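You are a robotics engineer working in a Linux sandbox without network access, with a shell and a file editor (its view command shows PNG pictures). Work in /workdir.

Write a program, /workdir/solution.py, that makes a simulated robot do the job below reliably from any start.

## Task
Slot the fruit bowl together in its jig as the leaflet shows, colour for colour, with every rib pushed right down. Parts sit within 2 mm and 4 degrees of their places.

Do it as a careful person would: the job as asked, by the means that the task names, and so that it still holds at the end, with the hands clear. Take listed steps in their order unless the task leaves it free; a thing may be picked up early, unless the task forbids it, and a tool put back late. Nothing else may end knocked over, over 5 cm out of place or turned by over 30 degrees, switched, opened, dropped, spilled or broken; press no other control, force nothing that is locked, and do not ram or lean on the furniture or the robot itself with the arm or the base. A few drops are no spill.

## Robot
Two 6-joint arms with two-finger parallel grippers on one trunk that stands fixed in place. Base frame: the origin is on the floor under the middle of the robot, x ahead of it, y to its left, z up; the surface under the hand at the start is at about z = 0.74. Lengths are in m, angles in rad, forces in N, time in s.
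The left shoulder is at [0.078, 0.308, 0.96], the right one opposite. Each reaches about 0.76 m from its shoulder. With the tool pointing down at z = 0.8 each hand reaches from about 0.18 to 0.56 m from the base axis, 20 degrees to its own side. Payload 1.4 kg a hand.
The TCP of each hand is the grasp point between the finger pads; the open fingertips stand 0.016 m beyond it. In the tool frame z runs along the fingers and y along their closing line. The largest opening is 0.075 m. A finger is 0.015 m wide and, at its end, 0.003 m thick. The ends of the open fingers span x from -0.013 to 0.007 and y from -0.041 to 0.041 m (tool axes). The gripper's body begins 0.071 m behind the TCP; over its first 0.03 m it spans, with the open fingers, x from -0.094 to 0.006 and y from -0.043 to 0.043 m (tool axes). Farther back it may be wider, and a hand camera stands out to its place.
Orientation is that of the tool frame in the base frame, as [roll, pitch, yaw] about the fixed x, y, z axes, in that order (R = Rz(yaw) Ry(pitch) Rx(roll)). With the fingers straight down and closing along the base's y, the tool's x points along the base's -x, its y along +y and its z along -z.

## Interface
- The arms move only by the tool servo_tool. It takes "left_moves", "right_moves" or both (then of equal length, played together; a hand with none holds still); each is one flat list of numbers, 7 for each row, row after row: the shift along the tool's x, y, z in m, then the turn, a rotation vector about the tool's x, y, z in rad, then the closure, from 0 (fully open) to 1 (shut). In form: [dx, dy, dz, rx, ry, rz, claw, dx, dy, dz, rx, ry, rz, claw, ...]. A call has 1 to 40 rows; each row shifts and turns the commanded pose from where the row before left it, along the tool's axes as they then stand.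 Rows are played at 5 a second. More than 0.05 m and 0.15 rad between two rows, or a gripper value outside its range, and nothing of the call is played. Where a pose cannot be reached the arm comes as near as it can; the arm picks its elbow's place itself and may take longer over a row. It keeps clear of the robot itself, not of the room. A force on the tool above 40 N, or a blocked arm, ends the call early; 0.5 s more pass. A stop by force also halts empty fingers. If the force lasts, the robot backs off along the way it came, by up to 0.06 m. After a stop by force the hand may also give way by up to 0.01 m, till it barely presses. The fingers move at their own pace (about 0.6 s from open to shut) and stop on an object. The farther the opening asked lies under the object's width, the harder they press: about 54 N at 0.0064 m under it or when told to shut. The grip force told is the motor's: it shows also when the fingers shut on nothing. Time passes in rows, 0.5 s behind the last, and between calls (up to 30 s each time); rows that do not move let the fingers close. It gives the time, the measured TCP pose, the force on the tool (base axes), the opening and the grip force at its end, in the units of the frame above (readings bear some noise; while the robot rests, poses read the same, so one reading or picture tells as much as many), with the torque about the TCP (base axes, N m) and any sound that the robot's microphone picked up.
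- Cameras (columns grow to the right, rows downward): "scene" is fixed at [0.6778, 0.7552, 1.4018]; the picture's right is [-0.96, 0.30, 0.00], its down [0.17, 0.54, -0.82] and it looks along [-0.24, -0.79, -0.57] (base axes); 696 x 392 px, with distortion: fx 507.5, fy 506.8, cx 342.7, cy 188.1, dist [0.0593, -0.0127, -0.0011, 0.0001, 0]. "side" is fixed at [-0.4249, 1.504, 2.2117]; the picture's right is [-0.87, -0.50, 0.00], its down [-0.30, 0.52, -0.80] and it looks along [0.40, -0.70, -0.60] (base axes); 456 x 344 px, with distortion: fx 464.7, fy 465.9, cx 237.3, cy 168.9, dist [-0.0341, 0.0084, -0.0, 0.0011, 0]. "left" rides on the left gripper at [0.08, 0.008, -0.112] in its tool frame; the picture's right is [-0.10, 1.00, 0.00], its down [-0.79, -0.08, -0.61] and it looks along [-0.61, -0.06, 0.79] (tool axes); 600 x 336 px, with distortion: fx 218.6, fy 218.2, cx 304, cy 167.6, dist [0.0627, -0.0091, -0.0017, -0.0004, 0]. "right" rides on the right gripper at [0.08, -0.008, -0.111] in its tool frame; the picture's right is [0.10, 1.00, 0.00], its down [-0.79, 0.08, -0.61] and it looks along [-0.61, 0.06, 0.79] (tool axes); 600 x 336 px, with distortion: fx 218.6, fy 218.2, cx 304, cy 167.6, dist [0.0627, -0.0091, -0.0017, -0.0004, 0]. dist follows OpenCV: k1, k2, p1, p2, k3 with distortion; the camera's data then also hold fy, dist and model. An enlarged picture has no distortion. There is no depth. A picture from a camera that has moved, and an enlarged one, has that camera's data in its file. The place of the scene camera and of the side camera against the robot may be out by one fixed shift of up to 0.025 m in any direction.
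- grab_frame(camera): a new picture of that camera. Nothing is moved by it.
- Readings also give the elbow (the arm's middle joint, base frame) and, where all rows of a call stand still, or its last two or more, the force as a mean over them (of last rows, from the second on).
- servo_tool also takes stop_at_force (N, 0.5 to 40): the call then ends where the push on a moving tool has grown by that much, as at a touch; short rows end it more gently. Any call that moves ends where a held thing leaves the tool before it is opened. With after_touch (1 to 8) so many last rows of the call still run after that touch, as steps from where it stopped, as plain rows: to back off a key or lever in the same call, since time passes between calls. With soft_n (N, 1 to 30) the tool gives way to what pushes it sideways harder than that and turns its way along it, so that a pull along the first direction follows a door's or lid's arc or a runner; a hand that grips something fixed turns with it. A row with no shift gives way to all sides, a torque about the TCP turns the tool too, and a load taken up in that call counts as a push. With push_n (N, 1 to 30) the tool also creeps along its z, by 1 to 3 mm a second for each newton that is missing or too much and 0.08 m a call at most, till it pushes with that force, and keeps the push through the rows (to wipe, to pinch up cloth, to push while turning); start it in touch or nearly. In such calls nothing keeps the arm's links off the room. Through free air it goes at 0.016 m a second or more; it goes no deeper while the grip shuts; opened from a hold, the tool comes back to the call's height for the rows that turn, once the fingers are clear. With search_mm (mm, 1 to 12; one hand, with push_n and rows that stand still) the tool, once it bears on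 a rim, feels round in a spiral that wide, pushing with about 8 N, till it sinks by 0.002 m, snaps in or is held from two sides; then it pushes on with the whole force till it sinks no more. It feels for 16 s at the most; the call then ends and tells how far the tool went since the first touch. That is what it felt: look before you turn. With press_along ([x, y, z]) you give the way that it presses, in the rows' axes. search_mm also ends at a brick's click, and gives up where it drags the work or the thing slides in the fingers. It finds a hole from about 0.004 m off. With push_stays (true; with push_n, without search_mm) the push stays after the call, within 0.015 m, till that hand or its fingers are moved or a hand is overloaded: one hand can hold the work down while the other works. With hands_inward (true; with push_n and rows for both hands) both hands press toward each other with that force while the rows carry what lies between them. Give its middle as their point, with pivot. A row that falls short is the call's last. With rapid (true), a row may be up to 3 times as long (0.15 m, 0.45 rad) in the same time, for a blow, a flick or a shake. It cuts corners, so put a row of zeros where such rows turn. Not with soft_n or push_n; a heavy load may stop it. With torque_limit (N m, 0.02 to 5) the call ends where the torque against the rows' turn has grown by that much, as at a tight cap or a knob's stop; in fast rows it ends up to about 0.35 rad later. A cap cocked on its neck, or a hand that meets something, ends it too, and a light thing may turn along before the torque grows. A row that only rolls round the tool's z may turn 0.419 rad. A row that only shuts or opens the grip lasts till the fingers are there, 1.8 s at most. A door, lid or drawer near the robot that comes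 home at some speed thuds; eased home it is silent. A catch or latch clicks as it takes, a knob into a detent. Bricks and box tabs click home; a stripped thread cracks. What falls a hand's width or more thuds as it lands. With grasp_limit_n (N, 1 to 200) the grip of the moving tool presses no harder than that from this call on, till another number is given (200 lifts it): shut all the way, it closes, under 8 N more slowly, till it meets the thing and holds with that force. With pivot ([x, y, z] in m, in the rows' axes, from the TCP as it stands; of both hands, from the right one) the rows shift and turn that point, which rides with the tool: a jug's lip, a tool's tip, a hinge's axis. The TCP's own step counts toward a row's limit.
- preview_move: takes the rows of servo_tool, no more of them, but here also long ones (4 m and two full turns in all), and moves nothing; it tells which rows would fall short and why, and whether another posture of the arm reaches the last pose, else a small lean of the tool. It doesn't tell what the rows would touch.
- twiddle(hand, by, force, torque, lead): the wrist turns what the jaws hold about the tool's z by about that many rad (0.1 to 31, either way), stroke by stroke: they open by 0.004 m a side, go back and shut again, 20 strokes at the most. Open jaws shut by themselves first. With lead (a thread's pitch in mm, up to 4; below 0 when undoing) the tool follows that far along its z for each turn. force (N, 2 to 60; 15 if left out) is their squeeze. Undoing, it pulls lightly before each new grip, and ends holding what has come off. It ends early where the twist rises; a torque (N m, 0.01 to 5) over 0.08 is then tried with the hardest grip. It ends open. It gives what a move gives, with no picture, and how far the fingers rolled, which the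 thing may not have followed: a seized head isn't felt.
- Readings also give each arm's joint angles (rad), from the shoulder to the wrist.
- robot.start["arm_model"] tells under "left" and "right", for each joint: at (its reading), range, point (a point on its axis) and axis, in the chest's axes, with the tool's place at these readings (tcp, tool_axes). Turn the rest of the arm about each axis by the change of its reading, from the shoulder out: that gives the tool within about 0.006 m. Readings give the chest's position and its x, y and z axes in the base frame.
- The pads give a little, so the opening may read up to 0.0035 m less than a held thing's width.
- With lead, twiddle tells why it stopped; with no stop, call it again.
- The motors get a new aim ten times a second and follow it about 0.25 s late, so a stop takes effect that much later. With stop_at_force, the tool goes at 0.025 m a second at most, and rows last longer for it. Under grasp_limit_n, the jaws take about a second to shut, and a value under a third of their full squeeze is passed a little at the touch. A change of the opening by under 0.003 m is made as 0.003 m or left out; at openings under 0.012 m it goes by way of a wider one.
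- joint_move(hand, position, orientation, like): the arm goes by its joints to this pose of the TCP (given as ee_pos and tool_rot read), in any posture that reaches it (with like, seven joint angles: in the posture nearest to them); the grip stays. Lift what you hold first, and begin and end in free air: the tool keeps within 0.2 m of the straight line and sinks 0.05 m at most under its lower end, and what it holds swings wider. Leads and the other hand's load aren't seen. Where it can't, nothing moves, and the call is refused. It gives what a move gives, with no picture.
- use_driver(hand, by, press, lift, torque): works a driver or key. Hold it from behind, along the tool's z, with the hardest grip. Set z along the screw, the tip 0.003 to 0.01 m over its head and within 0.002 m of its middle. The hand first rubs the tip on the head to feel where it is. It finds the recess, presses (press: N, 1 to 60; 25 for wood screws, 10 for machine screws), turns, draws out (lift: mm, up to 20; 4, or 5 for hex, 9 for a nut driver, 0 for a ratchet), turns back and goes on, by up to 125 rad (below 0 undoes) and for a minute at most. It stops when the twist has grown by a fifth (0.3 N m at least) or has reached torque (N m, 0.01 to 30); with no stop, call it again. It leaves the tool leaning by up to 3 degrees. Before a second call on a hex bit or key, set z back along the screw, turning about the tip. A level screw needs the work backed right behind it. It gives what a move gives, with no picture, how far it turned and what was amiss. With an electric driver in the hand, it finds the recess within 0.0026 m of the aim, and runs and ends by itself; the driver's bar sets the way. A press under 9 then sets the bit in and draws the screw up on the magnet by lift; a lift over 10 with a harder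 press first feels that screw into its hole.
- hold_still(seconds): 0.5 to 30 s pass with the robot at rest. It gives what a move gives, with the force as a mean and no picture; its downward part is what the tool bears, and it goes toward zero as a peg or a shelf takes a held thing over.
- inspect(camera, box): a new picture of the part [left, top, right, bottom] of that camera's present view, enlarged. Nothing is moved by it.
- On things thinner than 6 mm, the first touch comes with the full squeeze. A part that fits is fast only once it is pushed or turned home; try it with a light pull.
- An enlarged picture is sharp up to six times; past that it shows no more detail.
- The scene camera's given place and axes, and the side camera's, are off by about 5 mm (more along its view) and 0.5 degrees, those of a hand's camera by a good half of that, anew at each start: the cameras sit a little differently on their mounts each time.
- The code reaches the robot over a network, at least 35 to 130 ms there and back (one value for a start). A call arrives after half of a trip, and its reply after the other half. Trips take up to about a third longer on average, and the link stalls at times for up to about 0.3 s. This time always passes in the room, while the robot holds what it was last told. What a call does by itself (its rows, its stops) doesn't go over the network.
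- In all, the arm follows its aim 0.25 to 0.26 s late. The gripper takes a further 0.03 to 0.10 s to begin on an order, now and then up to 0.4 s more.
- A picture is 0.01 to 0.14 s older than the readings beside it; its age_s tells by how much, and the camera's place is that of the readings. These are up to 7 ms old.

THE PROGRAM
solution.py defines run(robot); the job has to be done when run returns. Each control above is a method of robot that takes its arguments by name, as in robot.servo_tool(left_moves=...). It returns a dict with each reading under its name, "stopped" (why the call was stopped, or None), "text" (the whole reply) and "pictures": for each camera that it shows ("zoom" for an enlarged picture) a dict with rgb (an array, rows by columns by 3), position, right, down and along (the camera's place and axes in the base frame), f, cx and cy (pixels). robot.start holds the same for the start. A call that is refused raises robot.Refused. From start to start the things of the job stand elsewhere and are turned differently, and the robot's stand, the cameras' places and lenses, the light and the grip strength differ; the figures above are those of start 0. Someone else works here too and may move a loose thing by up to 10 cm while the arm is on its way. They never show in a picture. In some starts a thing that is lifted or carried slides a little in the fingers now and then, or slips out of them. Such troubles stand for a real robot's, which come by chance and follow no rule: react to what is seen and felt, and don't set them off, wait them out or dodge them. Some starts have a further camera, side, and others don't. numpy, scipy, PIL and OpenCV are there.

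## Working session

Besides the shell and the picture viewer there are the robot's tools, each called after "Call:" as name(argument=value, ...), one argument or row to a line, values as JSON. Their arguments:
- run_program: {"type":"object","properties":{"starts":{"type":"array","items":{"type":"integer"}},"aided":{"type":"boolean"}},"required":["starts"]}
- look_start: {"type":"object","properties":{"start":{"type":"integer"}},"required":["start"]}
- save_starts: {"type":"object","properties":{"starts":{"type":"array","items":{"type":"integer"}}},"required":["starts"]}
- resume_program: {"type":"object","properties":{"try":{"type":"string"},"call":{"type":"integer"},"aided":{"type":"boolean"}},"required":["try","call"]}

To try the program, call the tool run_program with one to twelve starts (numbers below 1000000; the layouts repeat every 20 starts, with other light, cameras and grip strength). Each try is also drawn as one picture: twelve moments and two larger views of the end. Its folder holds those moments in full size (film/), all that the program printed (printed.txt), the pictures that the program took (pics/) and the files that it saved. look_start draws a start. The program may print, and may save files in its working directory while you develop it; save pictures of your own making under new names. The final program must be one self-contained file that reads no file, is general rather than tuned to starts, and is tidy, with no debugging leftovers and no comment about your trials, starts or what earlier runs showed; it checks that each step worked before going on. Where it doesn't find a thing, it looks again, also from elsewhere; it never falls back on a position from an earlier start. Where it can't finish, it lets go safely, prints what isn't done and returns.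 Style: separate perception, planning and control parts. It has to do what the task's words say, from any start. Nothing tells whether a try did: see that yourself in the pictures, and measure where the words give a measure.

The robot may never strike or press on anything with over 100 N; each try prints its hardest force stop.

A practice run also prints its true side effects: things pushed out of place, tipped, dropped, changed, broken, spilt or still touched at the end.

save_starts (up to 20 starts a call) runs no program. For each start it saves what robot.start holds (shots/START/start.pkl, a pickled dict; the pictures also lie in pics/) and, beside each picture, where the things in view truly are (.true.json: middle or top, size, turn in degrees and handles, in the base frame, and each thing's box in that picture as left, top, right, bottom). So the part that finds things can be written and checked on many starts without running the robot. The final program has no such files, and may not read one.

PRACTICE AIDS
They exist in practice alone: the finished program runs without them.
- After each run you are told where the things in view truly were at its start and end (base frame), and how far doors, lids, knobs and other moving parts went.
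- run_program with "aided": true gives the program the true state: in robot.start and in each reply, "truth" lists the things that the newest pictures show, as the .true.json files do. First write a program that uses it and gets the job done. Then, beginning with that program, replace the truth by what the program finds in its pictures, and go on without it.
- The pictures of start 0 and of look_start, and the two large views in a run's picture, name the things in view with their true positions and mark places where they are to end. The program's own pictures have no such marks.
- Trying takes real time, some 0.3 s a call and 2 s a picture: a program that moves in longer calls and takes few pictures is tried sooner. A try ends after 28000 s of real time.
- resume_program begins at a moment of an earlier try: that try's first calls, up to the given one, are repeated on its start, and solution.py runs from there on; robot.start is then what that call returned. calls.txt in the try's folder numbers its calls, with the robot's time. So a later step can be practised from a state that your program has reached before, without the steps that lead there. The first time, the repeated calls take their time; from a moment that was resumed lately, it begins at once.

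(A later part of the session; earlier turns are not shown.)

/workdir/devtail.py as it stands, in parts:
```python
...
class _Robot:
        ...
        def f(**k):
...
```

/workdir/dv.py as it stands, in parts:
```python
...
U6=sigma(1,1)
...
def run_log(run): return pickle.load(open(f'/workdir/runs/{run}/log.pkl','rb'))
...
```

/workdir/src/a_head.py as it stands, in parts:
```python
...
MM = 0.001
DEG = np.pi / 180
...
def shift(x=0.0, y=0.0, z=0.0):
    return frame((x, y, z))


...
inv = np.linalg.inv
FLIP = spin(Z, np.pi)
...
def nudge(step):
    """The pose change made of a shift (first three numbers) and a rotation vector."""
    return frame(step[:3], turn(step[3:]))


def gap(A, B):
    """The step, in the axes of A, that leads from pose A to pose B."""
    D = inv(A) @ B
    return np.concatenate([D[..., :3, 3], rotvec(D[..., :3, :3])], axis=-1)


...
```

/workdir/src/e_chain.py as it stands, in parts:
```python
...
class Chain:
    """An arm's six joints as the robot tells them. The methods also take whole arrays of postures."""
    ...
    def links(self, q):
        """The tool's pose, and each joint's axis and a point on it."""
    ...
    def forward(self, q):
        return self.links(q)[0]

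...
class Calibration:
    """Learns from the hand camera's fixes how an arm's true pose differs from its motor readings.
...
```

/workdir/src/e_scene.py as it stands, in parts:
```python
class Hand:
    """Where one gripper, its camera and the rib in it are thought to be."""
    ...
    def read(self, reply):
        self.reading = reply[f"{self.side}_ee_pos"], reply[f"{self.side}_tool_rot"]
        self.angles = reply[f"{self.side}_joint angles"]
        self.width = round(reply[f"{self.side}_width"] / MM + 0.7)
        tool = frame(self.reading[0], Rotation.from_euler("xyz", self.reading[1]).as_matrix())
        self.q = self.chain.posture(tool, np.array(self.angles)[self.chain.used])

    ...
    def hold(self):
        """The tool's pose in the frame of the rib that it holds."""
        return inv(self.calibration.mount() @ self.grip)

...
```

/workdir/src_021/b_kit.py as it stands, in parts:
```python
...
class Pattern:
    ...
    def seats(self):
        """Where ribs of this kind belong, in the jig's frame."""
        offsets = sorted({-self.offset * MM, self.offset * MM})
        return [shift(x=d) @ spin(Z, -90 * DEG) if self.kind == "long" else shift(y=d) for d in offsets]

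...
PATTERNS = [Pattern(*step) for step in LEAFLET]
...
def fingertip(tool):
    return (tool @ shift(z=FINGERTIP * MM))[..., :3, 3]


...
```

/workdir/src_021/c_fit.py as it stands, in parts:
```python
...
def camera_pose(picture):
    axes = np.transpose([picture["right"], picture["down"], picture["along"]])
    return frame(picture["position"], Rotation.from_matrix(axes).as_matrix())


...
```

View /tmp/s.png

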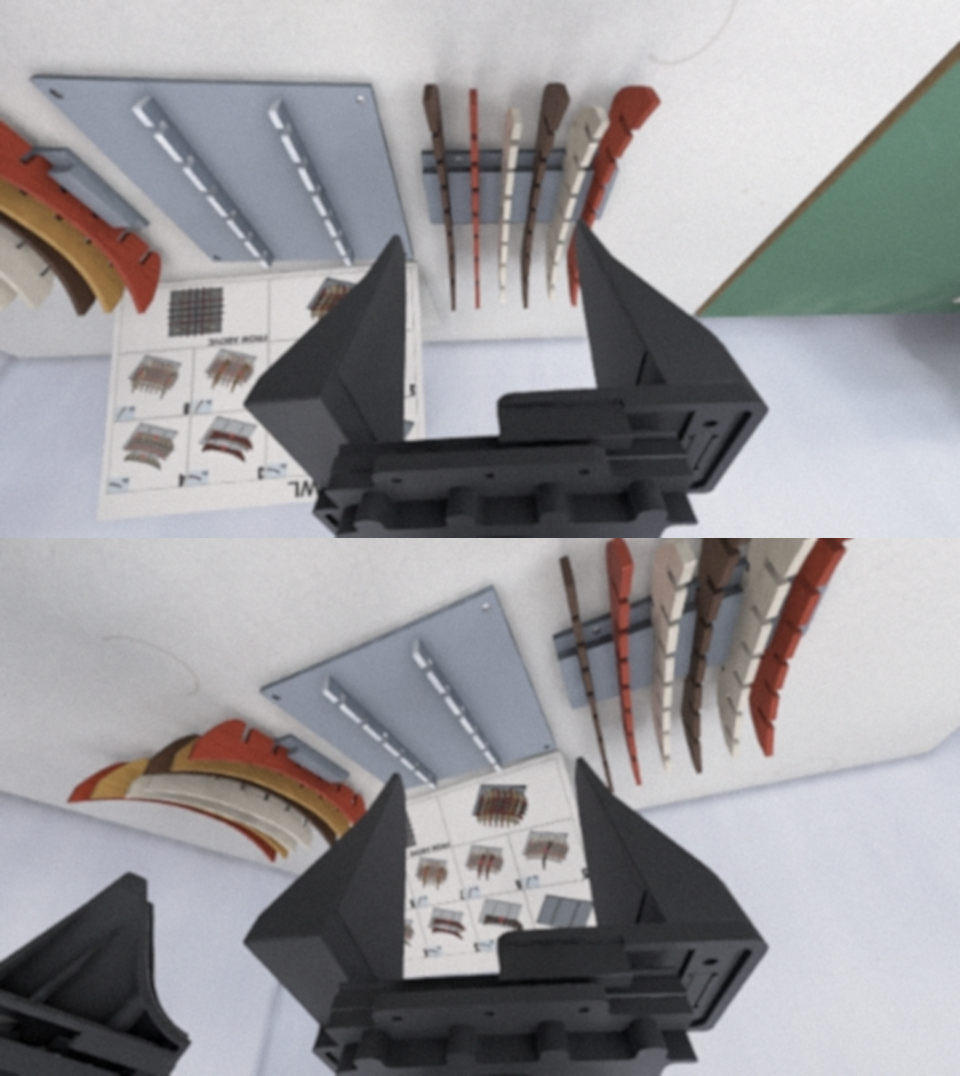

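```bash
cd /workdir && cat dv.py | head -70; cat src/c_fit.py
```

```text
import json,pickle,glob,os,sys,time
for _f in sorted(glob.glob('/workdir/src/*.py')): exec(compile(open(_f).read(),_f,'exec'))
np.set_printoptions(precision=3,suppress=True,linewidth=220)
def note(*a): print(*a)
def keep(*a,**k): pass
def loadpic(f):
    c=json.load(open(f+'.json'));c['rgb']=cv2.imread(f+'.png')[:,:,::-1].copy();return c
def told(c):
    U,_,V=np.linalg.svd(np.array([c['right'],c['down'],c['along']]).T);return frame(c['position'],U@V)
def overlay(view,bodies,scale=1,reach=4):
    m=Marks(view,bodies,reach)
    im=cv2.resize(np.clip(view.rgb,0,255).astype(np.uint8)[:,:,::-1],None,fx=scale,fy=scale,interpolation=cv2.INTER_CUBIC).copy()
    if m.bodies:
        pl,sc=m.match(np.zeros(len(m.pixels)),1.0)
        for p,s in zip(m.pixels,sc):
            q=np.round((p+0.5)*scale-0.5).astype(int)
            im[max(0,q[1]-(scale>1)):q[1]+1,max(0,q[0]-(scale>1)):q[0]+1]=(0,255,0) if s>0.4 else (255,0,255)
    return im
def sheet(ims,out,cols=3):
    h=max(i.shape[0] for i in ims);w=max(i.shape[1] for i in ims)
    M=np.zeros((h*((len(ims)+cols-1)//cols),w*cols,3),np.uint8)
    for k,i in enumerate(ims): M[(k//cols)*h:(k//cols)*h+i.shape[0],(k%cols)*w:(k%cols)*w+i.shape[1]]=i
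    cv2.imwrite(out,M)
def load_start(n): return pickle.load(open(f'/workdir/shots/{n}/start.pkl','rb'))
def true_jig(n): return frame([0.532,-0.045+{1:-.05,13:-.05,6:-.1,11:-.1,12:-.1}.get(n%20,0),0.749],turn(Z*-6*DEG))
U6=sigma(1,1)
import functools as _ft
@_ft.cache
def pic_index(run):
    calls=[int(l.split()[0]) for l in open(f'/workdir/runs/{run}/calls.txt') if 'grab_frame' in l or 'inspect' in l]
    files=sorted((f for f in glob.glob(f'/workdir/runs/{run}/pics/*.png') if not os.path.basename(f).startswith('000')),key=lambda f:int(os.path.basename(f).split('_')[0]))
    return dict(zip(calls[-len(files):],[f[:-4] for f in files]))
@_ft.cache
def run_log(run): return pickle.load(open(f'/workdir/runs/{run}/log.pkl','rb'))
def scene_at(run,call,tag='before',npics=None):
    start,log=run_log(run)
    start=dict(start,pictures={c:dict(p,rgb=np.zeros((336,600,3),np.uint8)) for c,p in start['pictures0'].items()})
    e=[e for e in log if e['tag']==tag and e['call']<=call][-1]
    H=[Hand(start,'left'),Hand(start,'right')];S=Scene(H);PN={p.name:p for p in PATTERNS}
    S.jig=Body(jig_solids(),e['jig']);S.racks={k:Body(rack_solids(6 if k=='long' else 7),p) for k,p in e['racks'].items()};S.ribs=[Rib(PN[n],p) for n,p in e['ribs']]
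    S.seats={S.ribs[k]:s for k,s in e['seated'].items()}
    for r,l in zip(S.ribs,e.get('lost',[])): r.lost=l
    H[0].partner,H[1].partner=H[::-1]
    for m in H:
        s=m.side;m.width=e['width'][s] if 'width' in e else max(6,e['opening'][s]);c=m.calibration
        m.q=c.q=e['q'][s];c.play=e['play'][s];c.state=e['state'][s].copy();m.opening=e['opening'][s];c.covariance=e['cov'][s].astype(float)
        if e['held'][s] is not None: m.rib=S.ribs[e['held'][s]];m.grip=inv(e['eyes'][s])@m.rib.pose
        m.update()
    idx=pic_index(run);views={}
    c=e['call']
    while c in idx and len(views)<(npics or 2):
        p=loadpic(idx[c]);m=min(H,key=lambda m:np.linalg.norm(m.eye.pose[:3,3]-p['position']))
        if m in views: break
        views[m]=View(p,m.eye,p['f']/m.camera['f']);c-=1
    hands=[m for m in H if m in views]
    return S,hands,[views[m] for m in hands]
def old_stills(run,calls,name):
    out=[]
    for c in calls:
        S,hs,vs=scene_at(run,c,'after',1)
        out.append(vs[0].still([h.body for h in S.hands]))
    rib=next(r for r in S.ribs if r.pattern.name==name and r not in S.seats and (r.pose[2,3]>0.76));rib.lost=True
    return S,rib,out
def load_stills(f):
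    e,k,vs,truth=pickle.load(open(f,'rb'));S=Scene([]);PN={p.name:p for p in PATTERNS}
    S.jig=Body(jig_solids(),e['jig']);S.racks={k:Body(rack_solids(6 if k=='long' else 7),p) for k,p in e['racks'].items()};S.ribs=[Rib(PN[n],p) for n,p in e['ribs']]
    for r,l in zip(S.ribs,e['lost']): r.lost=l
    S.seats={S.ribs[k]:s for k,s in e['seated'].items()};views=[]
    for d in vs:
        v=View.__new__(View);v.rgb=d['rgb'].astype(np.float32);v.size=np.array(v.rgb.shape[1::-1]);v.valid=np.unpackbits(d['valid'])[:v.size.prod()].reshape(v.size[::-1])>0
# ======================================================================================
# Perception: fitting the model's edges to pictures
# ======================================================================================

def camera_pose(picture):
    axes = np.transpose([picture["right"], picture["down"], picture["along"]])
    return frame(picture["position"], Rotation.from_matrix(axes).as_matrix())


class View:
    """A picture without distortion, taken by the camera `eye` (a Body)."""

    def __init__(self, picture, eye, zoom=1.0):
        self.eye = eye
        self.focal = np.array([picture["f"], picture.get("fy", picture["f"])])
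        self.centre = np.array([picture["cx"], picture["cy"]])
        rgb = np.ascontiguousarray(picture["rgb"])
        if picture.get("dist") is not None:
            K = np.array([[self.focal[0], 0, self.centre[0]], [0, self.focal[1], self.centre[1]], [0, 0, 1]])
            maps = cv2.initUndistortRectifyMap(K, np.asarray(picture["dist"], float), None, K,
                                               rgb.shape[1::-1], cv2.CV_32FC1)
            rgb = cv2.remap(rgb, *maps, cv2.INTER_CUBIC)
            self.valid = ((maps[0] > 1) & (maps[0] < rgb.shape[1] - 2) & (maps[1] > 1) & (maps[1] < rgb.shape[0] - 2))
        else:
            self.valid = np.ones(rgb.shape[:2], bool)
        self.rgb = cv2.GaussianBlur(rgb.astype(np.float32), (0, 0), 0.6)
        self.size = np.array(rgb.shape[1::-1])
        self.zoom = zoom

    def pixels(self, points):
        return points[..., :2] / points[..., 2:] * self.focal + self.centre

    def sample(self, pixels, image=None):
        pixels = pixels.astype(np.float32)
        return cv2.remap(self.rgb if image is None else image, pixels[..., 0], pixels[..., 1],
                         cv2.INTER_LINEAR, borderMode=cv2.BORDER_REPLICATE)

    def still(self, grippers):
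        """Cuts the view loose from its hand, and blanks out the grippers where they now are."""
        self.valid = self.valid & (cv2.dilate((Sketch(self, grippers).face > 0).astype(np.uint8), np.ones((7, 7))) == 0)
        self.eye = Body(pose=self.eye.pose)
        return self


NEAR = 8 * MM


def in_front(polygon):
    """The part of a polygon (camera axes) that lies before the lens."""
    if polygon[:, 2].min() >= NEAR:
        return polygon
    kept = []
    for a, b in zip(polygon, np.roll(polygon, -1, axis=0)):
        if a[2] >= NEAR:
            kept.append(a)
        if (a[2] >= NEAR) != (b[2] >= NEAR):
            kept.append(a + (b - a) * (NEAR - a[2]) / (b[2] - a[2]))
    return np.array(kept)


class Sketch:
    """What a view would show of these bodies: the nearest face at each pixel, and each face's colour."""

    def __init__(self, view, bodies):
        self.view = view
        width, height = view.size
        self.face = np.zeros((height, width), np.int32)
        self.depth = np.full((height, width), np.inf, np.float32)
        self.drawn = []
        colours, known = [[TABLE_COLOUR]], [[True]]
        count = 1
        for body in bodies:
            for solid in body.solids:
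                if self.draw(solid, inv(view.eye.pose) @ body.pose, count):
                    self.drawn.append((body, solid, count))
                    up = np.clip(solid.normals @ body.pose[2, :3], -0.3, 1)[:, None]
                    colours.append(solid.colour[0] + (solid.colour[1] - solid.colour[0]) * up)
                    known.append([body.modelled] * len(up))
                    count += len(up)
        self.colours, self.known = np.concatenate(colours), np.concatenate(known)

    def draw(self, solid, T, first):
        view = self.view
        corners = carry(T, solid.corners)
        if corners[:, 2].max() < NEAR:
            return False
        normals = solid.normals @ T[:3, :3].T
        offsets = (normals * corners[solid.anchor]).sum(1)
        shown = [k for k in np.flatnonzero(offsets < -1e-6) if corners[solid.faces[k], 2].max() > NEAR]
        shown.sort(key=lambda k: 1 if k >= len(offsets) - 2 else -np.linalg.norm(corners[solid.faces[k]].sum(0)))
        polygons = [view.pixels(in_front(corners[solid.faces[k]])) for k in shown]
        if not polygons:
            return False
        every = np.concatenate(polygons)
        low = np.clip(np.floor(every.min(0)), 0, view.size).astype(int)
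        high = np.clip(np.ceil(every.max(0)) + 1, 0, view.size).astype(int)
        if (high <= low).any():
            return False
        patch = np.full((high - low)[::-1], -1, np.int32)
        for k, polygon in zip(shown, polygons):
            cv2.fillPoly(patch, [np.round((polygon - low) * 8).astype(np.int32)], int(k), shift=3)
        v, u = np.nonzero(patch >= 0)
        k = patch[v, u]
        u, v = u + low[0], v + low[1]
        slope = (normals[k, 0] * (u - view.centre[0]) / view.focal[0]
                 + normals[k, 1] * (v - view.centre[1]) / view.focal[1] + normals[k, 2])
        depth = np.clip(offsets[k] / np.minimum(slope, -1e-6), corners[:, 2].min(), corners[:, 2].max())
        nearer = depth < self.depth[v, u]
        u, v = u[nearer], v[nearer]
        self.depth[v, u], self.face[v, u] = depth[nearer], first + k[nearer]
        return True

    def edges(self):
        """For each drawn solid, the edge points in sight, with their normals and expected colour steps."""
        view = self.view
        for body, solid, first in self.drawn:
            if not body.modelled:
                continue
            T = inv(view.eye.pose) @ body.pose
            points = carry(T, solid.points)
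            index = np.flatnonzero(points[:, 2] > 3 * NEAR)
            pixels = view.pixels(points[index])
            inside = ((pixels > 4) & (pixels < view.size - 5)).all(1)
            index, pixels = index[inside], pixels[inside]
            along = view.pixels(points[index] + MM * solid.tangents[index] @ T[:3, :3].T) - pixels
            scale = np.linalg.norm(along, axis=1) + 1e-9
            normals = along[:, ::-1] * (1, -1) / scale[:, None]
            spots = np.round(pixels + normals * np.array([-1.6, 1.6])[:, None, None]).astype(int)
            sides = self.face[spots[..., 1], spots[..., 0]]
            steps = self.colours[sides[1]] - self.colours[sides[0]]
            own = (sides[:, :, None] == first + solid.beside[index]).any(axis=(0, 2))
            good = (own & self.known[sides].all(0) & view.valid[spots[..., 1], spots[..., 0]].all(0)
                    & (np.linalg.norm(steps, axis=1) > 14))
            if good.any():
                yield body, solid, index[good], pixels[good], normals[good], steps[good], scale[good]


class Marks:
    """The model's edge points in one view, and how much the picture looks like them across each edge."""

    def __init__(self, view, bodies, reach):
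        self.view = view
        found = list(Sketch(view, bodies).edges())
        self.bodies = [f[0] for f in found for _ in f[2]]
        if not found:
            return
        self.local = np.concatenate([f[1].points[f[2]] for f in found])
        self.pixels, self.normals, self.steps, scale = (np.concatenate([f[k] for f in found]) for k in (3, 4, 5, 6))
        self.offsets = np.arange(-reach, reach + 1)
        across = np.arange(-reach - 1, reach + 2)[None, :, None] * self.normals[:, None]
        sideways = (self.normals[:, ::-1] * (1, -1) * np.clip(0.6 * scale, 0.5, 2.5)[:, None])[:, None]
        profile = sum(view.sample(self.pixels[:, None] + across + k * sideways) for k in (-1, 0, 1)) / 3
        slope = profile[:, 2:] - profile[:, :-2]
        contrast = np.linalg.norm(self.steps, axis=1)
        response = np.einsum("ijk,ik->ij", slope, self.steps / contrast[:, None])
        before, here, after = response[:, :-2], response[:, 1:-1], response[:, 2:]
        peak = (here > before) & (here >= after) & (here > 5)
        self.places = self.offsets[1:-1] + np.where(peak, 0.5 * (after - before) / (2 * here - before - after + 1e-6), 0)
        self.strength = peak * np.minimum(1, here / (6 + 0.15 * contrast[:, None])) ** 2
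        self.weight = np.minimum(1, scale * 1.2) * np.minimum(1, contrast / 50)
        self.grain = 0.25 * scale

    def members(self, body):
        return np.array([b is body for b in self.bodies], bool)

    def slopes(self, free):
        """How far each point moves across its edge (pixels) for a step of each free body."""
        view = self.view
        J = np.zeros((len(self.local), 6 * len(free)))
        for body in set(self.bodies):
            rows = self.members(body)
            T = inv(view.eye.pose) @ body.pose
            points = carry(T, self.local[rows])
            flat = self.normals[rows] * view.focal / points[:, 2:]
            pull = np.c_[flat, -(flat * points[:, :2]).sum(1) / points[:, 2]]
            if view.eye in free:
                k = 6 * free.index(view.eye)
                J[rows, k:k + 6] = -np.c_[pull, np.cross(points, pull)]
            if body in free:
                k = 6 * free.index(body)
                pull = pull @ T[:3, :3]
                J[rows, k:k + 6] = np.c_[pull, np.cross(self.local[rows], pull)]
        return J

    def match(self, moved, spread):
        """The likeliest picture edge for each point once it has moved so far, and how good that is."""
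        spread = np.hypot(spread, self.grain)[:, None]
        score = self.strength * np.exp(-0.5 * ((self.places - moved[:, None]) / spread) ** 2)
        best = score.argmax(1)
        rows = np.arange(len(best))
        return self.places[rows, best], score[rows, best]


class Belief:
    """What is known beforehand of a body's pose, alone or against another body (sigma: 3 in m, 3 in rad)."""

    def __init__(self, body, sigma, base=None, at=np.eye(4)):
        self.body, self.base, self.sigma, self.at = body, base, np.asarray(sigma, float), at
        self.expected = (body.pose if base is None else inv(base.pose) @ body.pose) @ at

    def error(self, body_step=np.zeros(6), base_step=np.zeros(6)):
        pose = self.body.pose @ nudge(body_step) @ self.at
        if self.base is not None:
            pose = inv(self.base.pose @ nudge(base_step)) @ pose
        return gap(self.expected, pose) / self.sigma

    def linearised(self, free):
        error = self.error()
        J = np.zeros((6, 6 * len(free)))
        for k, step in enumerate(np.eye(6) * 1e-5):
            if self.body in free:
                J[:, 6 * free.index(self.body) + k] = (self.error(body_step=step) - error) / 1e-5
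            if self.base in free:
                J[:, 6 * free.index(self.base) + k] = (self.error(base_step=step) - error) / 1e-5
        return error, J


class Fit:
    """Moves the bodies named in the beliefs till the model's edges lie on those of the pictures."""

    def __init__(self, views, bodies, beliefs, reaches=(8, 4, 3), follow=lambda: None):
        self.free = free = list(dict.fromkeys(belief.body for belief in beliefs))
        for reach in reaches:
            follow()
            self.marks = [m for m in (Marks(view, bodies, round(reach * view.zoom ** 0.6)) for view in views) if m.bodies]
            slopes = [m.slopes(free) for m in self.marks]
            error, prior = (np.concatenate(part) for part in zip(*(b.linearised(free) for b in beliefs)))
            step = np.zeros(6 * len(free))
            for share in np.geomspace(0.6, 0.15, 8):
                H, g = prior.T @ prior, -prior.T @ error
                for m, J in zip(self.marks, slopes):
                    spread = max(0.7, share * m.offsets[-1])
                    place, score = m.match(J @ step, spread)
                    weighted = J.T * (m.weight * score / (1 + spread + m.grain) ** 2)
                    H, g = H + weighted @ J, g + weighted @ place
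                step = np.linalg.solve(H, g)
            for k, body in enumerate(free):
                body.pose = body.pose @ nudge(step[6 * k:6 * k + 6])
        follow()
        self.covariance = np.linalg.inv(H)
        self.scores = [m.match(J @ step, 1.0)[1] for m, J in zip(self.marks, slopes)]

    def tally(self, bodies, eye=None):
        """How much of these bodies' edges the pictures (or those of one eye) bear out, and how much they should."""
        seen = total = 0.0
        for m, score in zip(self.marks, self.scores):
            if eye in (None, m.view.eye):
                rows = np.any([m.members(body) for body in bodies], axis=0)
                seen, total = seen + m.weight[rows] @ score[rows], total + m.weight[rows].sum()
        return seen, total

    def support(self, *bodies, eye=None):
        seen, total = self.tally(bodies, eye)
        return seen / (total + 10)

    def belies(self, bodies, eye, share):
        """Whether enough of these bodies should be in sight, yet less than this share of their edges is."""
        seen, total = self.tally(bodies, eye)
        return total > 20 and seen < share * (total + 10)

    def covariance_of(self, body):
        k = 6 * self.free.index(body)
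        return self.covariance[k:k + 6, k:k + 6]

    def doubt(self, body):
        return np.sqrt(np.diag(self.covariance_of(body)))
```

```bash
cd /workdir && cat > /tmp/kq.py <<'EOF'
exec(open('/workdir/dv.py').read())
import re
def tau(ch,q,F,tq):
    T,axes,pts=ch.links(q)
    return np.cross(axes,T[:3,3]-pts)@np.array(F)+axes@np.array(tq)
for run in ('025_start161','025_start165','025_start173','025_start172'):
    start,log=run_log(run)
    for side in ('left','right'):
        ch=Chain(start,side);P=[p for p in log if p['tag']=='play' and p['side']==side]
        D=np.array([p['aim']-p['q'] for p in P]);Tq=np.array([tau(ch,p['q'],p['F'],p['tq']) for p in P])
        out=[]
        for j in range(6):
            A=np.c_[D[:,j],np.ones(len(D))];k=np.linalg.lstsq(A,Tq[:,j],rcond=None)[0];r=Tq[:,j]-A@k
            out.append('%6.1f%+5.2f(%.2f/%.2f)'%(k[0],k[1],r.std(),Tq[:,j].std()))
        print(run[-3:],side[0],*out)
EOF
python3 /tmp/kq.py
```

```text
161 l  -23.5-0.03(0.35/0.36)  -19.1+0.01(0.55/0.59)  -40.1+0.00(0.74/0.81)   -9.0-0.08(0.60/0.60)   -3.1+0.01(0.13/0.13)   -0.2-0.01(0.10/0.10)
161 r  -29.4+0.12(0.31/0.32)  -46.9+0.09(0.59/0.93)  -27.9-0.03(0.74/0.78)   -2.0+0.08(0.53/0.53)   -6.0-0.02(0.10/0.16)   -6.6+0.01(0.08/0.11)
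165 l  -23.1+0.01(0.25/0.26)   -8.7-0.02(0.49/0.50)  -44.8+0.18(0.70/0.77)   -8.9+0.01(0.57/0.58)   -3.1-0.01(0.10/0.10)   -5.3+0.01(0.08/0.08)
165 r  -32.2+0.05(0.29/0.31)  -34.9-0.06(0.60/0.82)  -34.7-0.00(0.72/0.77)   -8.7-0.02(0.52/0.53)   -6.5-0.04(0.12/0.14)   -9.2+0.02(0.07/0.13)
173 l  -15.9-0.06(0.30/0.31)  -15.5+0.06(0.47/0.50)  -47.4+0.13(0.60/0.72)  -11.3+0.00(0.51/0.52)   -5.6-0.00(0.11/0.12)   -3.4-0.01(0.07/0.07)
173 r  -13.8-0.03(0.29/0.30)  -48.5-0.22(0.80/1.14)  -41.6+0.32(0.83/0.97)   -0.6+0.04(0.58/0.58)   -0.9+0.00(0.10/0.10)   -3.3+0.00(0.07/0.08)
172 l  -13.8+0.08(0.33/0.34)  -10.8+0.10(0.54/0.55)  -63.1+0.51(0.76/0.90)  -20.8+0.06(0.64/0.66)   -2.7-0.04(0.13/0.13)   -3.2+0.02(0.10/0.10)
172 r  -20.0+0.01(0.28/0.28)  -20.2+0.08(0.45/0.53)  -29.8-0.03(0.66/0.70)   -6.8+0.01(0.51/0.51)   -4.1-0.00(0.10/0.10)   -3.7+0.00(0.07/0.07)
```

```bash
cd /workdir && cat > /tmp/kq2.py <<'EOF'
exec(open('/workdir/dv.py').read())
import re
np.set_printoptions(precision=1,suppress=True,linewidth=220,floatmode='fixed')
def tau(ch,q,F,tq):
    T,axes,pts=ch.links(q)
    return np.cross(axes,T[:3,3]-pts)@np.array(F)+axes@np.array(tq)
allD=[];allT=[]
for run in sorted(os.path.basename(f) for f in glob.glob('/workdir/runs/025_*')):
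    start,log=run_log(run);ch=Chain(start,'right');P={p['call']:p for p in log if p['tag']=='play' and p['side']=='right'}
    for l in open(f'/workdir/runs/{run}/log.txt'):
        w=l.split()
        if len(w)>2 and w[1] in('down','TRIAL'):
            c=int(w[0])-2
            if c in P:
                p=P[c];e=list(map(float,re.findall(r'\[([^\]]*)\]',l)[0].replace(',',' ').split()))
                D=p['aim']-p['q'];T=tau(ch,p['q'],p['F'],p['tq'])
                if e[2]>12: allD.append(D);allT.append(T)
                if run[-3:] in sys.argv[1:] and c>600: print(run[-3:],c,w[1],w[2],np.array(e),'D',D*1e3,'F',np.array(p['F']),'tq',np.array(p['tq'])*10)
D,T=np.array(allD),np.array(allT);print(len(D),D.std(0)*1e3,D.mean(0)*1e3)
for j in range(6):
    k=np.polyfit(D[:,j],T[:,j],1);print(j,k,np.corrcoef(D[:,j],T[:,j])[0,1],(T[:,j]-np.polyval(k,D[:,j])).std())
EOF
python3 /tmp/kq2.py 165
```

```text
165 609 down 0 [-0.4 -0.5  5.6 -0.2  0.1 -0.0] D [-2.5 19.8 -7.6  4.0 -2.5  3.6] F [0.7 0.8 1.1] tq [-0.3  0.2  0.2]
165 682 TRIAL old [ 0.2  0.2 16.3  0.7  0.4  0.1] D [ -0.1  25.2  16.5 -26.6   1.7   3.2] F [4.2 0.3 5.7] tq [0.1 4.0 0.8]
165 697 TRIAL saw2y [-0.3  0.6 13.6  1.1  2.6  0.0] D [ -2.6  23.1  19.8 -27.1  -3.7  -4.2] F [-1.6  0.0  3.8] tq [-0.4  2.4 -0.1]
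165 706 TRIAL hook [ 0.8  0.2 18.9  0.7 -1.0  0.1] D [  0.0  31.9  12.0 -27.2   0.0   0.8] F [-1.0 -0.7  4.4] tq [0.0 3.3 0.4]
165 718 TRIAL saw2 [-0.0  0.7 20.7  2.0  1.8  0.4] D [ -0.9  33.1  11.2 -26.4  -2.7   0.4] F [-0.2  0.8  5.3] tq [ 0.0  3.5 -0.2]
165 730 TRIAL saw3 [ 0.6  0.1 20.2  0.4  1.5  0.4] D [ -1.7  31.7   6.5 -19.6  -1.5   2.5] F [-1.9 -1.2  4.5] tq [ 0.2  3.3 -0.3]
165 741 TRIAL straight [ 0.8 -0.0 17.7  0.8  0.0 -0.1] D [  2.7  24.1  19.8 -28.4   5.4  -0.1] F [-1.0  0.2  5.1] tq [ 0.1 -2.0 -0.1]
165 750 TRIAL hook [ 0.5 -0.4  6.0 -0.4 -1.8 -0.2] D [-1.5 13.4  5.8 -6.0 -5.8 -4.2] F [-0.3  0.9  0.7] tq [-0.2  0.1  0.0]
165 761 TRIAL old [ 1.3  0.0 23.6 -0.2 -0.3  0.1] D [  1.3  36.5  23.6 -42.8  -3.9   2.6] F [ 1.6 -0.7  7.7] tq [1.0 1.6 0.1]
165 789 TRIAL straight [ 0.4  0.2 15.5  0.8  1.3  0.0] D [ -1.4  24.8  23.4 -33.2   0.0   0.6] F [1.5 0.5 6.4] tq [0.0 4.3 0.4]
165 798 TRIAL saw2 [-1.3  0.3  5.9  1.2  1.9  0.1] D [-1.8 11.2  4.9 -6.5 -4.9 -4.6] F [-0.9  0.3  1.8] tq [-0.5 -0.2 -0.4]
165 825 TRIAL saw2y [ 0.6  0.3  6.2  0.9 -0.5  0.1] D [ 0.5 15.0  0.6  4.0  1.0  0.7] F [-0.2  0.4  1.7] tq [-0.5  0.5  0.0]
165 838 TRIAL saw3 [ 0.6  0.7 20.7  1.6  1.8  0.6] D [ -0.1  27.9  19.8 -32.1   5.2   3.0] F [-1.1  0.1  5.3] tq [0.7 4.4 0.5]
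165 852 TRIAL hook [ 0.7 -0.4  5.5  0.4 -1.5 -0.2] D [-1.8 15.1 -3.6  3.4 -2.2 -3.1] F [-3.2 -1.3  2.1] tq [-0.3  0.1  0.0]
165 864 TRIAL straight [-0.2  1.0 11.0  2.2  1.1  0.5] D [ 3.0 15.2  2.5 -1.6 10.0  4.3] F [-0.2  0.1  0.9] tq [-0.3  0.4  0.3]
165 903 TRIAL saw3 [ 0.3 -0.2 20.9  0.7 -0.2 -0.4] D [  0.5  44.2  11.8 -32.3  -9.1  -4.6] F [-2.1 -1.3  7.4] tq [ 2.7 -0.5 -0.3]
165 930 TRIAL old [-0.8  1.1 25.9  2.0 -0.2 -0.5] D [  5.0  42.6  24.3 -52.4  18.1  -0.7] F [-1.2 -0.6  8.1] tq [ 3.3  4.1 -0.8]
165 970 down 0 [-0.9  1.3 26.7  2.3 -0.1 -0.2] D [  1.8  33.7  22.8 -48.0  12.4  -1.7] F [ 1.3 -0.2  7.7] tq [ 2.6  3.7 -1.0]
165 981 down 1 [-0.8  0.9 25.5  1.3 -0.2 -0.4] D [  3.9  45.9  17.9 -47.0   3.9  -3.0] F [-2.9 -1.0  7.3] tq [ 4.1  0.4 -0.1]
165 1016 down 2 [-0.9  1.0 24.6  1.2 -1.2 -0.3] D [  9.7  45.2  25.8 -56.7  15.2  -0.5] F [-2.0 -2.5  8.5] tq [4.3 2.2 0.0]
165 1053 down 3 [-0.8  1.3 23.5  1.7 -0.8 -0.5] D [  1.7  49.9   3.8 -47.7  19.5  -5.1] F [-3.3 -2.4  7.1] tq [4.2 1.1 0.2]
165 1058 down 4 [-0.7  1.0 22.1  1.2 -0.0 -0.4] D [  2.4  55.2   5.8 -53.2  22.8 -11.4] F [-6.5 -2.9  8.1] tq [ 4.9  0.3 -0.4]
165 1067 down 0 [-0.7  0.9 20.2  1.0 -0.1 -0.3] D [  3.7  39.4  14.3 -37.4  24.3  -7.4] F [-1.5  0.0  6.8] tq [ 4.8 -0.5  0.5]
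165 1070 down 1 [-0.7  0.9 19.8  1.1  0.1 -0.3] D [  2.3  37.3  13.8 -40.2  18.3  -4.4] F [-2.6 -1.1  6.8] tq [4.6 1.0 0.3]
165 1074 down 2 [-0.8  1.0 19.3  1.3  0.3 -0.3] D [  0.5  48.9  15.6 -46.4  20.4  -7.5] F [-1.9 -0.8  7.7] tq [ 4.0  0.6 -0.1]
165 1078 down 3 [-0.5  0.7 18.3  1.2  0.4 -0.4] D [ -0.9  46.0  10.0 -47.0  23.5  -7.6] F [-6.4 -3.6  8.6] tq [ 4.9 -1.4  0.3]
165 1082 down 4 [-0.4  0.6 17.8  1.3  0.3 -0.4] D [  7.3  36.2  15.5 -41.8  21.4  -1.7] F [-0.3 -0.4  6.7] tq [ 3.7  2.3 -0.3]
165 1091 down 0 [-0.6  0.9 11.0  0.6  0.2 -0.4] D [  2.6  29.6   8.6 -23.9  12.0  -3.7] F [-0.2 -0.6  4.6] tq [ 1.7  1.1 -0.1]
123 [ 3.3 12.5 13.5 15.1 10.2  5.4] [  0.5  35.7  19.3 -40.8   4.3  -3.1]
0 [-33.3  -0.0] -0.3345491125053437 0.30699476477757504
1 [-56.5  -0.8] -0.6271641281772581 0.8743668128832492
2 [-32.3  -0.6] -0.5523131819714512 0.6591639241635209
3 [-1.5  0.1] -0.05749284556587773 0.4011908167910072
4 [-5.4 -0.0] -0.47791464672728334 0.10111050325462771
5 [-7.0  0.0] -0.5253649653467841 0.06078534203567047
```

```bash
cd /workdir && cat > /tmp/gr.py <<'EOF'
exec(open('/workdir/dv.py').read())
np.set_printoptions(precision=1,suppress=True,linewidth=220,floatmode='fixed')
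run,a,b,side=sys.argv[1],int(sys.argv[2]),int(sys.argv[3]),sys.argv[4];every=int(sys.argv[5]) if len(sys.argv)>5 else 1
start,log=run_log(run);ch=Chain(start,side)
tm=inv(ch.forward(Hand(dict(start,pictures=start['pictures0']),side).q))@camera_pose(start['pictures0'][side])
last=None;n=0
for e in log:
    if e['tag']=='play' and e['side']==side: last=e
    if e['tag']=='after' and a<=e['call']<=b and e['held'][side] is not None:
        n+=1
        if n%every: continue
        name,pose=e['ribs'][e['held'][side]];pat=next(p for p in PATTERNS if p.name==name)
        seat=min((e['jig']@s for s in pat.seats()),key=lambda s:np.linalg.norm(s[:2,3]-pose[:2,3]));seat=seat if seat[:3,0]@pose[:3,0]>0 else seat@FLIP
        tool=e['eyes'][side]@inv(tm@nudge(e['state'][side][18:24]));hold=inv(pose)@tool
        c=Calibration(ch,tm,e['q'][side]);c.state=e['state'][side];c.play=e['play'][side]
        print(e['call'],'rib',gap(seat,pose)/U6,'tip',fingertip(hold)/MM,'padnormal',hold[[0,2],1]/DEG,'tilt %.0f'%(np.arcsin(hold[0,2])/DEG),'F',np.array(last['F']),'tq',np.array(last['tq'])*10,'eye-cal',(gap(c.tool(),tool)/U6))
EOF
python3 /tmp/gr.py 025_start165 660 1095 right 3
```

```text
681 rib [ 0.1 -0.2 29.7  0.2 -1.2 -0.0] tip [ 0.2 -0.5 36.6] padnormal [-0.1 -0.2] tilt 13 F [-2.2 -1.4 -0.8] tq [ 0.2 -0.4 -0.1] eye-cal [-0.2 -0.2 -0.0  0.0  0.1  0.0]
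694 rib [ 0.3 -0.1 33.4  1.0 -0.4  0.1] tip [ 0.1 -0.4 36.6] padnormal [-0.2 -0.3] tilt 14 F [-2.8 -0.5  0.1] tq [0.5 0.1 0.5] eye-cal [-0.4 -0.2 -0.5 -0.0  0.2 -0.0]
708 rib [ 0.8  0.2 18.9  0.7 -1.0  0.1] tip [ 0.9 -0.4 36.3] padnormal [-0.2 -0.4] tilt 16 F [-1.0 -0.7  4.4] tq [0.0 3.3 0.4] eye-cal [-0.5 -0.2 -1.0  0.0  0.0 -0.0]
720 rib [-0.0  0.7 20.7  2.0  1.8  0.4] tip [-0.2 -0.3 34.4] padnormal [ 0.0 -1.1] tilt 19 F [-0.2  0.8  5.3] tq [ 0.0  3.5 -0.2] eye-cal [-0.5 -0.2 -0.8  0.1  0.1  0.0]
732 rib [ 0.6  0.1 20.2  0.4  1.5  0.4] tip [-0.3 -0.4 36.5] padnormal [ 0.2 -0.8] tilt 20 F [-1.9 -1.2  4.5] tq [ 0.2  3.3 -0.3] eye-cal [-0.3 -0.0 -0.7  0.0 -0.1 -0.0]
743 rib [ 0.8 -0.0 17.7  0.8  0.0 -0.1] tip [-0.6 -0.2 37.0] padnormal [-0.1 -1.2] tilt 20 F [-1.0  0.2  5.1] tq [ 0.1 -2.0 -0.1] eye-cal [-0.2  0.5 -1.0 -0.1  0.0 -0.0]
757 rib [-0.0 -0.9 24.7 -0.6  0.5 -0.1] tip [ 0.2 -0.5 39.7] padnormal [-0.3 -0.2] tilt 18 F [ 4.4  1.3 -1.5] tq [0.2 0.5 0.2] eye-cal [ 0.5  0.6 -0.1 -0.1  0.2 -0.1]
768 rib [ 0.1 -0.5 28.6  0.4 -1.0 -0.0] tip [ 0.7 -0.4 36.8] padnormal [-0.2 -0.3] tilt 17 F [ 0.3  1.4 -0.4] tq [0.3 0.1 0.0] eye-cal [-0.1  0.2 -0.2 -0.1  0.2 -0.0]
791 rib [ 0.4  0.2 15.5  0.8  1.3  0.0] tip [ 0.2 -0.6 39.1] padnormal [-0.1 -0.2] tilt 18 F [1.5 0.5 6.4] tq [0.0 4.3 0.4] eye-cal [ 0.0 -0.2 -0.6  0.1 -0.0 -0.0]
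805 rib [-0.3 -0.6 22.7 -0.0  0.9 -0.2] tip [-0.5 -0.3 37.4] padnormal [-0.1 -1.0] tilt 20 F [ 0.3  1.2 -1.7] tq [0.6 0.0 0.3] eye-cal [-0.2 -0.7  0.2 -0.1  0.2  0.0]
822 rib [-0.5  0.0 33.3  0.4  0.5  0.0] tip [-0.6 -0.1 37.8] padnormal [-0.2 -0.6] tilt 19 F [-3.4 -0.6  0.1] tq [ 0.1 -0.2 -0.1] eye-cal [-0.1  0.2 -0.2 -0.1  0.0  0.0]
836 rib [ 0.9 -0.1 32.9  0.5  0.9  0.0] tip [-0.4 -0.1 38.1] padnormal [-0.2 -0.4] tilt 20 F [-4.4 -1.8 -0.8] tq [0.7 0.0 0.0] eye-cal [ 0.1  0.6 -0.5 -0.1  0.1 -0.1]
850 rib [ 0.5 -0.5 31.8  0.3  0.1 -0.0] tip [-0.5 -0.2 37.9] padnormal [-0.1 -0.9] tilt 21 F [ 0.9 -0.2 -0.4] tq [ 0.3 -0.3  0.0] eye-cal [-0.2  0.1 -0.3 -0.0  0.0  0.0]
863 rib [-0.0 -0.2 32.1  1.0  0.1 -0.1] tip [-0.3 -0.3 37.6] padnormal [-0.1 -0.8] tilt 21 F [-3.5 -0.8 -1.0] tq [-0.1 -0.5  0.1] eye-cal [-0.3  0.1 -0.2 -0.0  0.0  0.0]
881 rib [ 0.2 -0.8 30.4  0.0  1.2 -0.1] tip [-1.9  0.7 33.6] padnormal [ 0.1 -2.8] tilt 24 F [ 0.6 -0.1  0.6] tq [0.5 0.7 1.5] eye-cal [ 0.1  0.2 -0.4 -0.1 -0.1 -0.1]
905 rib [ 0.3 -0.2 20.9  0.7 -0.2 -0.4] tip [-0.8  0.3 37.0] padnormal [-0.3 -4.1] tilt 24 F [-2.1 -1.3  7.4] tq [ 2.7 -0.5 -0.3] eye-cal [-0.5 -0.7 -1.1 -0.1 -0.0 -0.1]
929 rib [-0.5  0.6 28.5  1.4  0.4 -0.3] tip [-0.7  0.1 36.3] padnormal [-0.5 -5.9] tilt 26 F [ 2.9  2.6 -1.2] tq [ 1.8  0.8 -1.6] eye-cal [ 0.4 -0.0  0.4 -0.1 -0.1  0.0]
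939 rib [-0.8  0.9 26.7  1.4 -0.0 -0.4] tip [-0.5 -0.2 36.5] padnormal [-0.3 -5.6] tilt 26 F [-3.7 -2.3 -0.8] tq [ 3.5  0.1 -0.9] eye-cal [-0.2 -1.9  0.1 -0.1 -0.4  0.3]
969 rib [-0.8  1.0 30.1  2.0  0.8 -0.1] tip [-0.7 -0.1 34.1] padnormal [-0.2 -5.4] tilt 26 F [ 1.6  1.8 -3.1] tq [ 0.6 -0.9 -2.3] eye-cal [ 0.4  0.1  0.2 -0.0 -0.3  0.0]
980 rib [-0.1  0.3 26.7  0.8 -0.7 -0.4] tip [-0.9 -0.1 37.0] padnormal [-0.4 -5.5] tilt 25 F [-1.3 -0.7  0.9] tq [ 3.2 -0.2 -1.7] eye-cal [ 0.5  0.2 -0.4 -0.0 -0.4 -0.1]
996 rib [-0.0  0.0 25.9  0.8  0.1 -0.6] tip [-1.0  0.2 37.4] padnormal [-0.5 -5.2] tilt 25 F [1.6 0.5 1.0] tq [ 3.4 -0.4 -2.0] eye-cal [ 0.8  0.1  0.4 -0.0 -0.4 -0.1]
1018 rib [-0.9  1.0 24.6  1.2 -1.2 -0.3] tip [ 0.4 -0.4 36.8] padnormal [-0.2 -5.6] tilt 25 F [-2.0 -2.5  8.5] tq [4.3 2.2 0.0] eye-cal [-1.6 -2.2 -0.4  0.1  0.1  0.3]
1041 rib [-0.7  0.4 28.4  0.8  0.9 -0.3] tip [-0.8 -0.2 35.8] padnormal [-0.3 -6.0] tilt 26 F [ 0.8  1.6 -0.9] tq [ 4.9  0.0 -1.3] eye-cal [ 0.3 -0.5  0.4 -0.1 -0.4  0.1]
1060 rib [-0.7  1.0 22.1  1.2 -0.0 -0.4] tip [ 0.1 -0.5 37.0] padnormal [-0.1 -5.7] tilt 25 F [-6.5 -2.9  8.1] tq [ 4.9  0.3 -0.4] eye-cal [-0.1 -0.3 -1.2 -0.1 -0.0  0.1]
1072 rib [-0.7  0.9 19.8  1.1  0.1 -0.3] tip [ 0.4 -0.5 37.1] padnormal [ 0.0 -5.3] tilt 25 F [-2.6 -1.1  6.8] tq [4.6 1.0 0.3] eye-cal [-0.7 -1.0 -0.8 -0.1  0.0  0.2]
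1084 rib [-0.4  0.6 17.8  1.3  0.3 -0.4] tip [-0.2 -0.2 36.7] padnormal [-0.1 -5.1] tilt 25 F [-0.3 -0.4  6.7] tq [ 3.7  2.3 -0.3] eye-cal [-1.2 -2.1 -0.2 -0.0  0.1  0.3]
```

```bash
cd /workdir && cat > /tmp/gr2.py <<'EOF'
exec(open('/workdir/dv.py').read())
np.set_printoptions(precision=1,suppress=True,linewidth=220,floatmode='fixed')
for run in sorted(os.path.basename(f) for b in sys.argv[1:] for f in glob.glob(f'/workdir/runs/{b}_*')):
  start,log=run_log(run);out=[]
  for side in ('left','right'):
    ch=Chain(start,side)
    tm=inv(ch.forward(Hand(dict(start,pictures=start['pictures0']),side).q))@camera_pose(start['pictures0'][side])
    V=[];M=[]
    for e in log:
        if e['tag']=='after' and e['held'][side] is not None:
            name,pose=e['ribs'][e['held'][side]]
            tool=e['eyes'][side]@inv(tm@nudge(e['state'][side][18:24]));g=inv(tool@shift(z=0.009))@pose
            n=g[:3,1]*np.sign(g[1,1]);v=[n[0]/DEG,n[2]/DEG,(g[:3,3]@n)/MM]
            (M if name=='short maple rib' else V).append(v)
    V=np.array(V);M=np.array(M)
    if len(V): out.append('%s n%d mean %s sd %s max %s'%(side[0],len(V),V.mean(0),V.std(0),np.abs(V).max(0))+(' | maple %s'%np.abs(M).max(0) if len(M) else ''))
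  print(run[-3:],*out)
EOF
python3 /tmp/gr2.py 023 025
```

```text
140 l n30 mean [ 0.2 -0.0  0.2] sd [0.1 0.2 0.3] max [0.4 0.4 1.1] | maple [0.3 0.6 0.2] r n53 mean [-0.0 -0.3  0.6] sd [0.2 0.5 0.4] max [0.5 1.9 1.1] | maple [2.3 3.3 1.0]
141 l n38 mean [-0.1  0.2 -2.3] sd [0.2 0.2 0.3] max [0.3 0.7 2.9] r n46 mean [-0.1 -0.3  0.3] sd [0.2 0.7 0.3] max [0.6 2.6 0.8] | maple [0.4 1.2 0.4]
142 l n26 mean [ 0.4  0.4 -1.8] sd [0.1 0.2 0.1] max [0.7 0.8 2.0] | maple [0.3 0.5 1.7] r n46 mean [0.1 0.1 0.3] sd [0.1 0.1 0.1] max [0.3 0.3 0.6] | maple [1.2 1.4 0.6]
143 l n27 mean [ 0.0  0.1 -0.1] sd [0.1 0.2 0.2] max [0.2 0.5 0.5] | maple [0.2 0.5 0.1] r n48 mean [-0.1 -0.0  0.5] sd [0.1 0.1 0.1] max [0.4 0.5 0.7] | maple [0.9 0.8 0.8]
144 l n27 mean [-0.2  0.2  0.1] sd [0.1 0.2 0.1] max [0.4 0.6 0.5] | maple [0.5 0.5 0.5] r n50 mean [-0.1  0.0  0.6] sd [0.1 0.2 0.2] max [0.3 0.4 1.0] | maple [3.0 1.7 0.7]
145 l n27 mean [-0.1  0.2 -0.8] sd [0.1 0.2 0.2] max [0.3 0.5 1.2] r n22 mean [-0.2 -0.1  1.0] sd [0.1 0.2 0.1] max [0.3 0.5 1.2]
146 l n21 mean [ 0.1  0.2 -0.7] sd [0.2 0.2 0.2] max [0.3 0.5 1.0] r n51 mean [ 0.1 -0.1  0.1] sd [0.1 0.2 0.2] max [0.3 0.5 0.4] | maple [0.2 0.3 0.3]
147 l n27 mean [ 0.1  0.2 -0.3] sd [0.1 0.2 0.2] max [0.3 0.5 0.6] | maple [0.4 0.8 0.6] r n50 mean [ 0.3  0.1 -0.0] sd [0.1 0.2 0.2] max [0.5 0.4 0.3] | maple [1.2 0.5 0.8]
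148 l n26 mean [-0.2  0.2 -0.2] sd [0.1 0.2 0.2] max [0.4 0.7 0.4] | maple [0.3 0.4 0.2] r n48 mean [-0.0  0.1  0.7] sd [0.1 0.1 0.2] max [0.2 0.4 1.0] | maple [0.9 0.5 0.8]
149 l n29 mean [ 0.1  0.1 -1.0] sd [0.1 0.2 0.1] max [0.4 0.6 1.2] | maple [0.4 1.1 0.9] r n48 mean [ 0.0 -0.0  0.8] sd [0.2 0.3 0.2] max [0.3 0.9 1.3] | maple [1.4 0.7 0.8]
151 l n18 mean [-0.2  0.3  0.4] sd [0.2 0.2 0.2] max [0.4 0.6 0.8] r n55 mean [-0.0 -0.1 -0.0] sd [0.2 0.5 0.3] max [0.5 1.6 1.1] | maple [0.2 0.7 0.8]
153 l n26 mean [-0.1  0.3 -0.6] sd [0.1 0.2 0.1] max [0.4 0.6 0.8] r n64 mean [ 0.0 -0.2  0.5] sd [0.1 0.5 0.2] max [0.2 1.6 0.9] | maple [0.4 1.6 0.8]
160 l n26 mean [-0.4  0.2  0.5] sd [0.1 0.2 0.2] max [0.7 0.7 1.1] | maple [0.9 0.4 1.1] r n53 mean [-0.2  0.0  0.4] sd [0.1 0.1 0.1] max [0.4 0.3 0.8] | maple [1.8 0.7 0.6]
161 l n30 mean [ 0.1  0.2 -2.7] sd [0.2 0.2 0.3] max [0.6 0.8 3.2] r n42 mean [-0.1 -0.1  0.8] sd [0.1 0.4 0.2] max [0.3 1.4 1.1] | maple [3.5 5.7 1.3]
162 l n9 mean [-0.2  1.0  0.1] sd [0.4 0.3 0.3] max [1.0 1.3 0.6] r n97 mean [ 0.7 -2.2  2.1] sd [0.7 0.5 0.3] max [1.8 3.3 2.8]
163 l n28 mean [-0.0  0.2 -0.3] sd [0.1 0.2 0.2] max [0.4 0.6 0.7] | maple [0.9 1.0 0.7] r n53 mean [0.2 0.1 0.2] sd [0.1 0.1 0.1] max [0.3 0.3 0.5] | maple [2.3 4.7 1.9]
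165 l n28 mean [0.3 0.1 0.0] sd [0.2 0.2 0.3] max [0.6 0.3 0.8] | maple [0.3 0.6 0.4] r n50 mean [-0.2 -0.0  0.6] sd [0.1 0.2 0.2] max [0.3 0.4 0.9] | maple [3.1 5.4 1.1]
166 l n22 mean [ 0.1  0.2 -0.5] sd [0.2 0.2 0.2] max [0.4 0.6 0.9] r n53 mean [-0.2 -0.2  0.4] sd [0.1 0.3 0.2] max [0.3 1.3 0.7] | maple [1.4 2.7 1.0]
171 l n17 mean [ 0.2  0.3 -0.7] sd [0.1 0.1 0.2] max [0.4 0.5 0.9] r n46 mean [-0.0  0.0 -0.1] sd [0.1 0.2 0.2] max [0.2 0.3 0.8] | maple [0.4 0.7 0.3]
172 l n19 mean [ 0.4  0.3 -0.2] sd [0.3 0.3 0.3] max [0.8 0.9 0.7] r n56 mean [ 0.1 -0.1  0.1] sd [0.1 0.3 0.4] max [0.2 0.7 1.3] | maple [0.2 0.6 0.6]
173 l n27 mean [0.0 0.2 0.3] sd [0.1 0.2 0.1] max [0.2 0.5 0.5] r n57 mean [0.2 0.0 0.3] sd [0.1 0.2 0.2] max [0.3 0.6 0.6] | maple [0.5 1.2 0.8]
174 l n28 mean [-0.0  0.2  0.0] sd [0.1 0.2 0.1] max [0.2 0.5 0.3] | maple [0.2 0.2 0.1] r n49 mean [ 0.2  0.1 -0.3] sd [0.1 0.3 0.2] max [0.3 1.0 0.9] | maple [4.2 5.3 1.4]
175 l n27 mean [ 0.2  0.1 -0.3] sd [0.1 0.2 0.1] max [0.4 0.5 0.5] | maple [0.3 0.5 0.3] r n55 mean [ 0.1 -0.0  0.5] sd [0.1 0.1 0.2] max [0.3 0.3 0.8] | maple [3.0 4.3 1.1]
177 l n28 mean [-0.1  0.2 -1.1] sd [0.1 0.2 0.6] max [0.3 0.6 1.6] | maple [0.2 0.6 0.8] r n52 mean [-0.0 -0.1  0.7] sd [0.1 0.1 0.1] max [0.2 0.4 1.0] | maple [1.2 0.8 1.0]
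```

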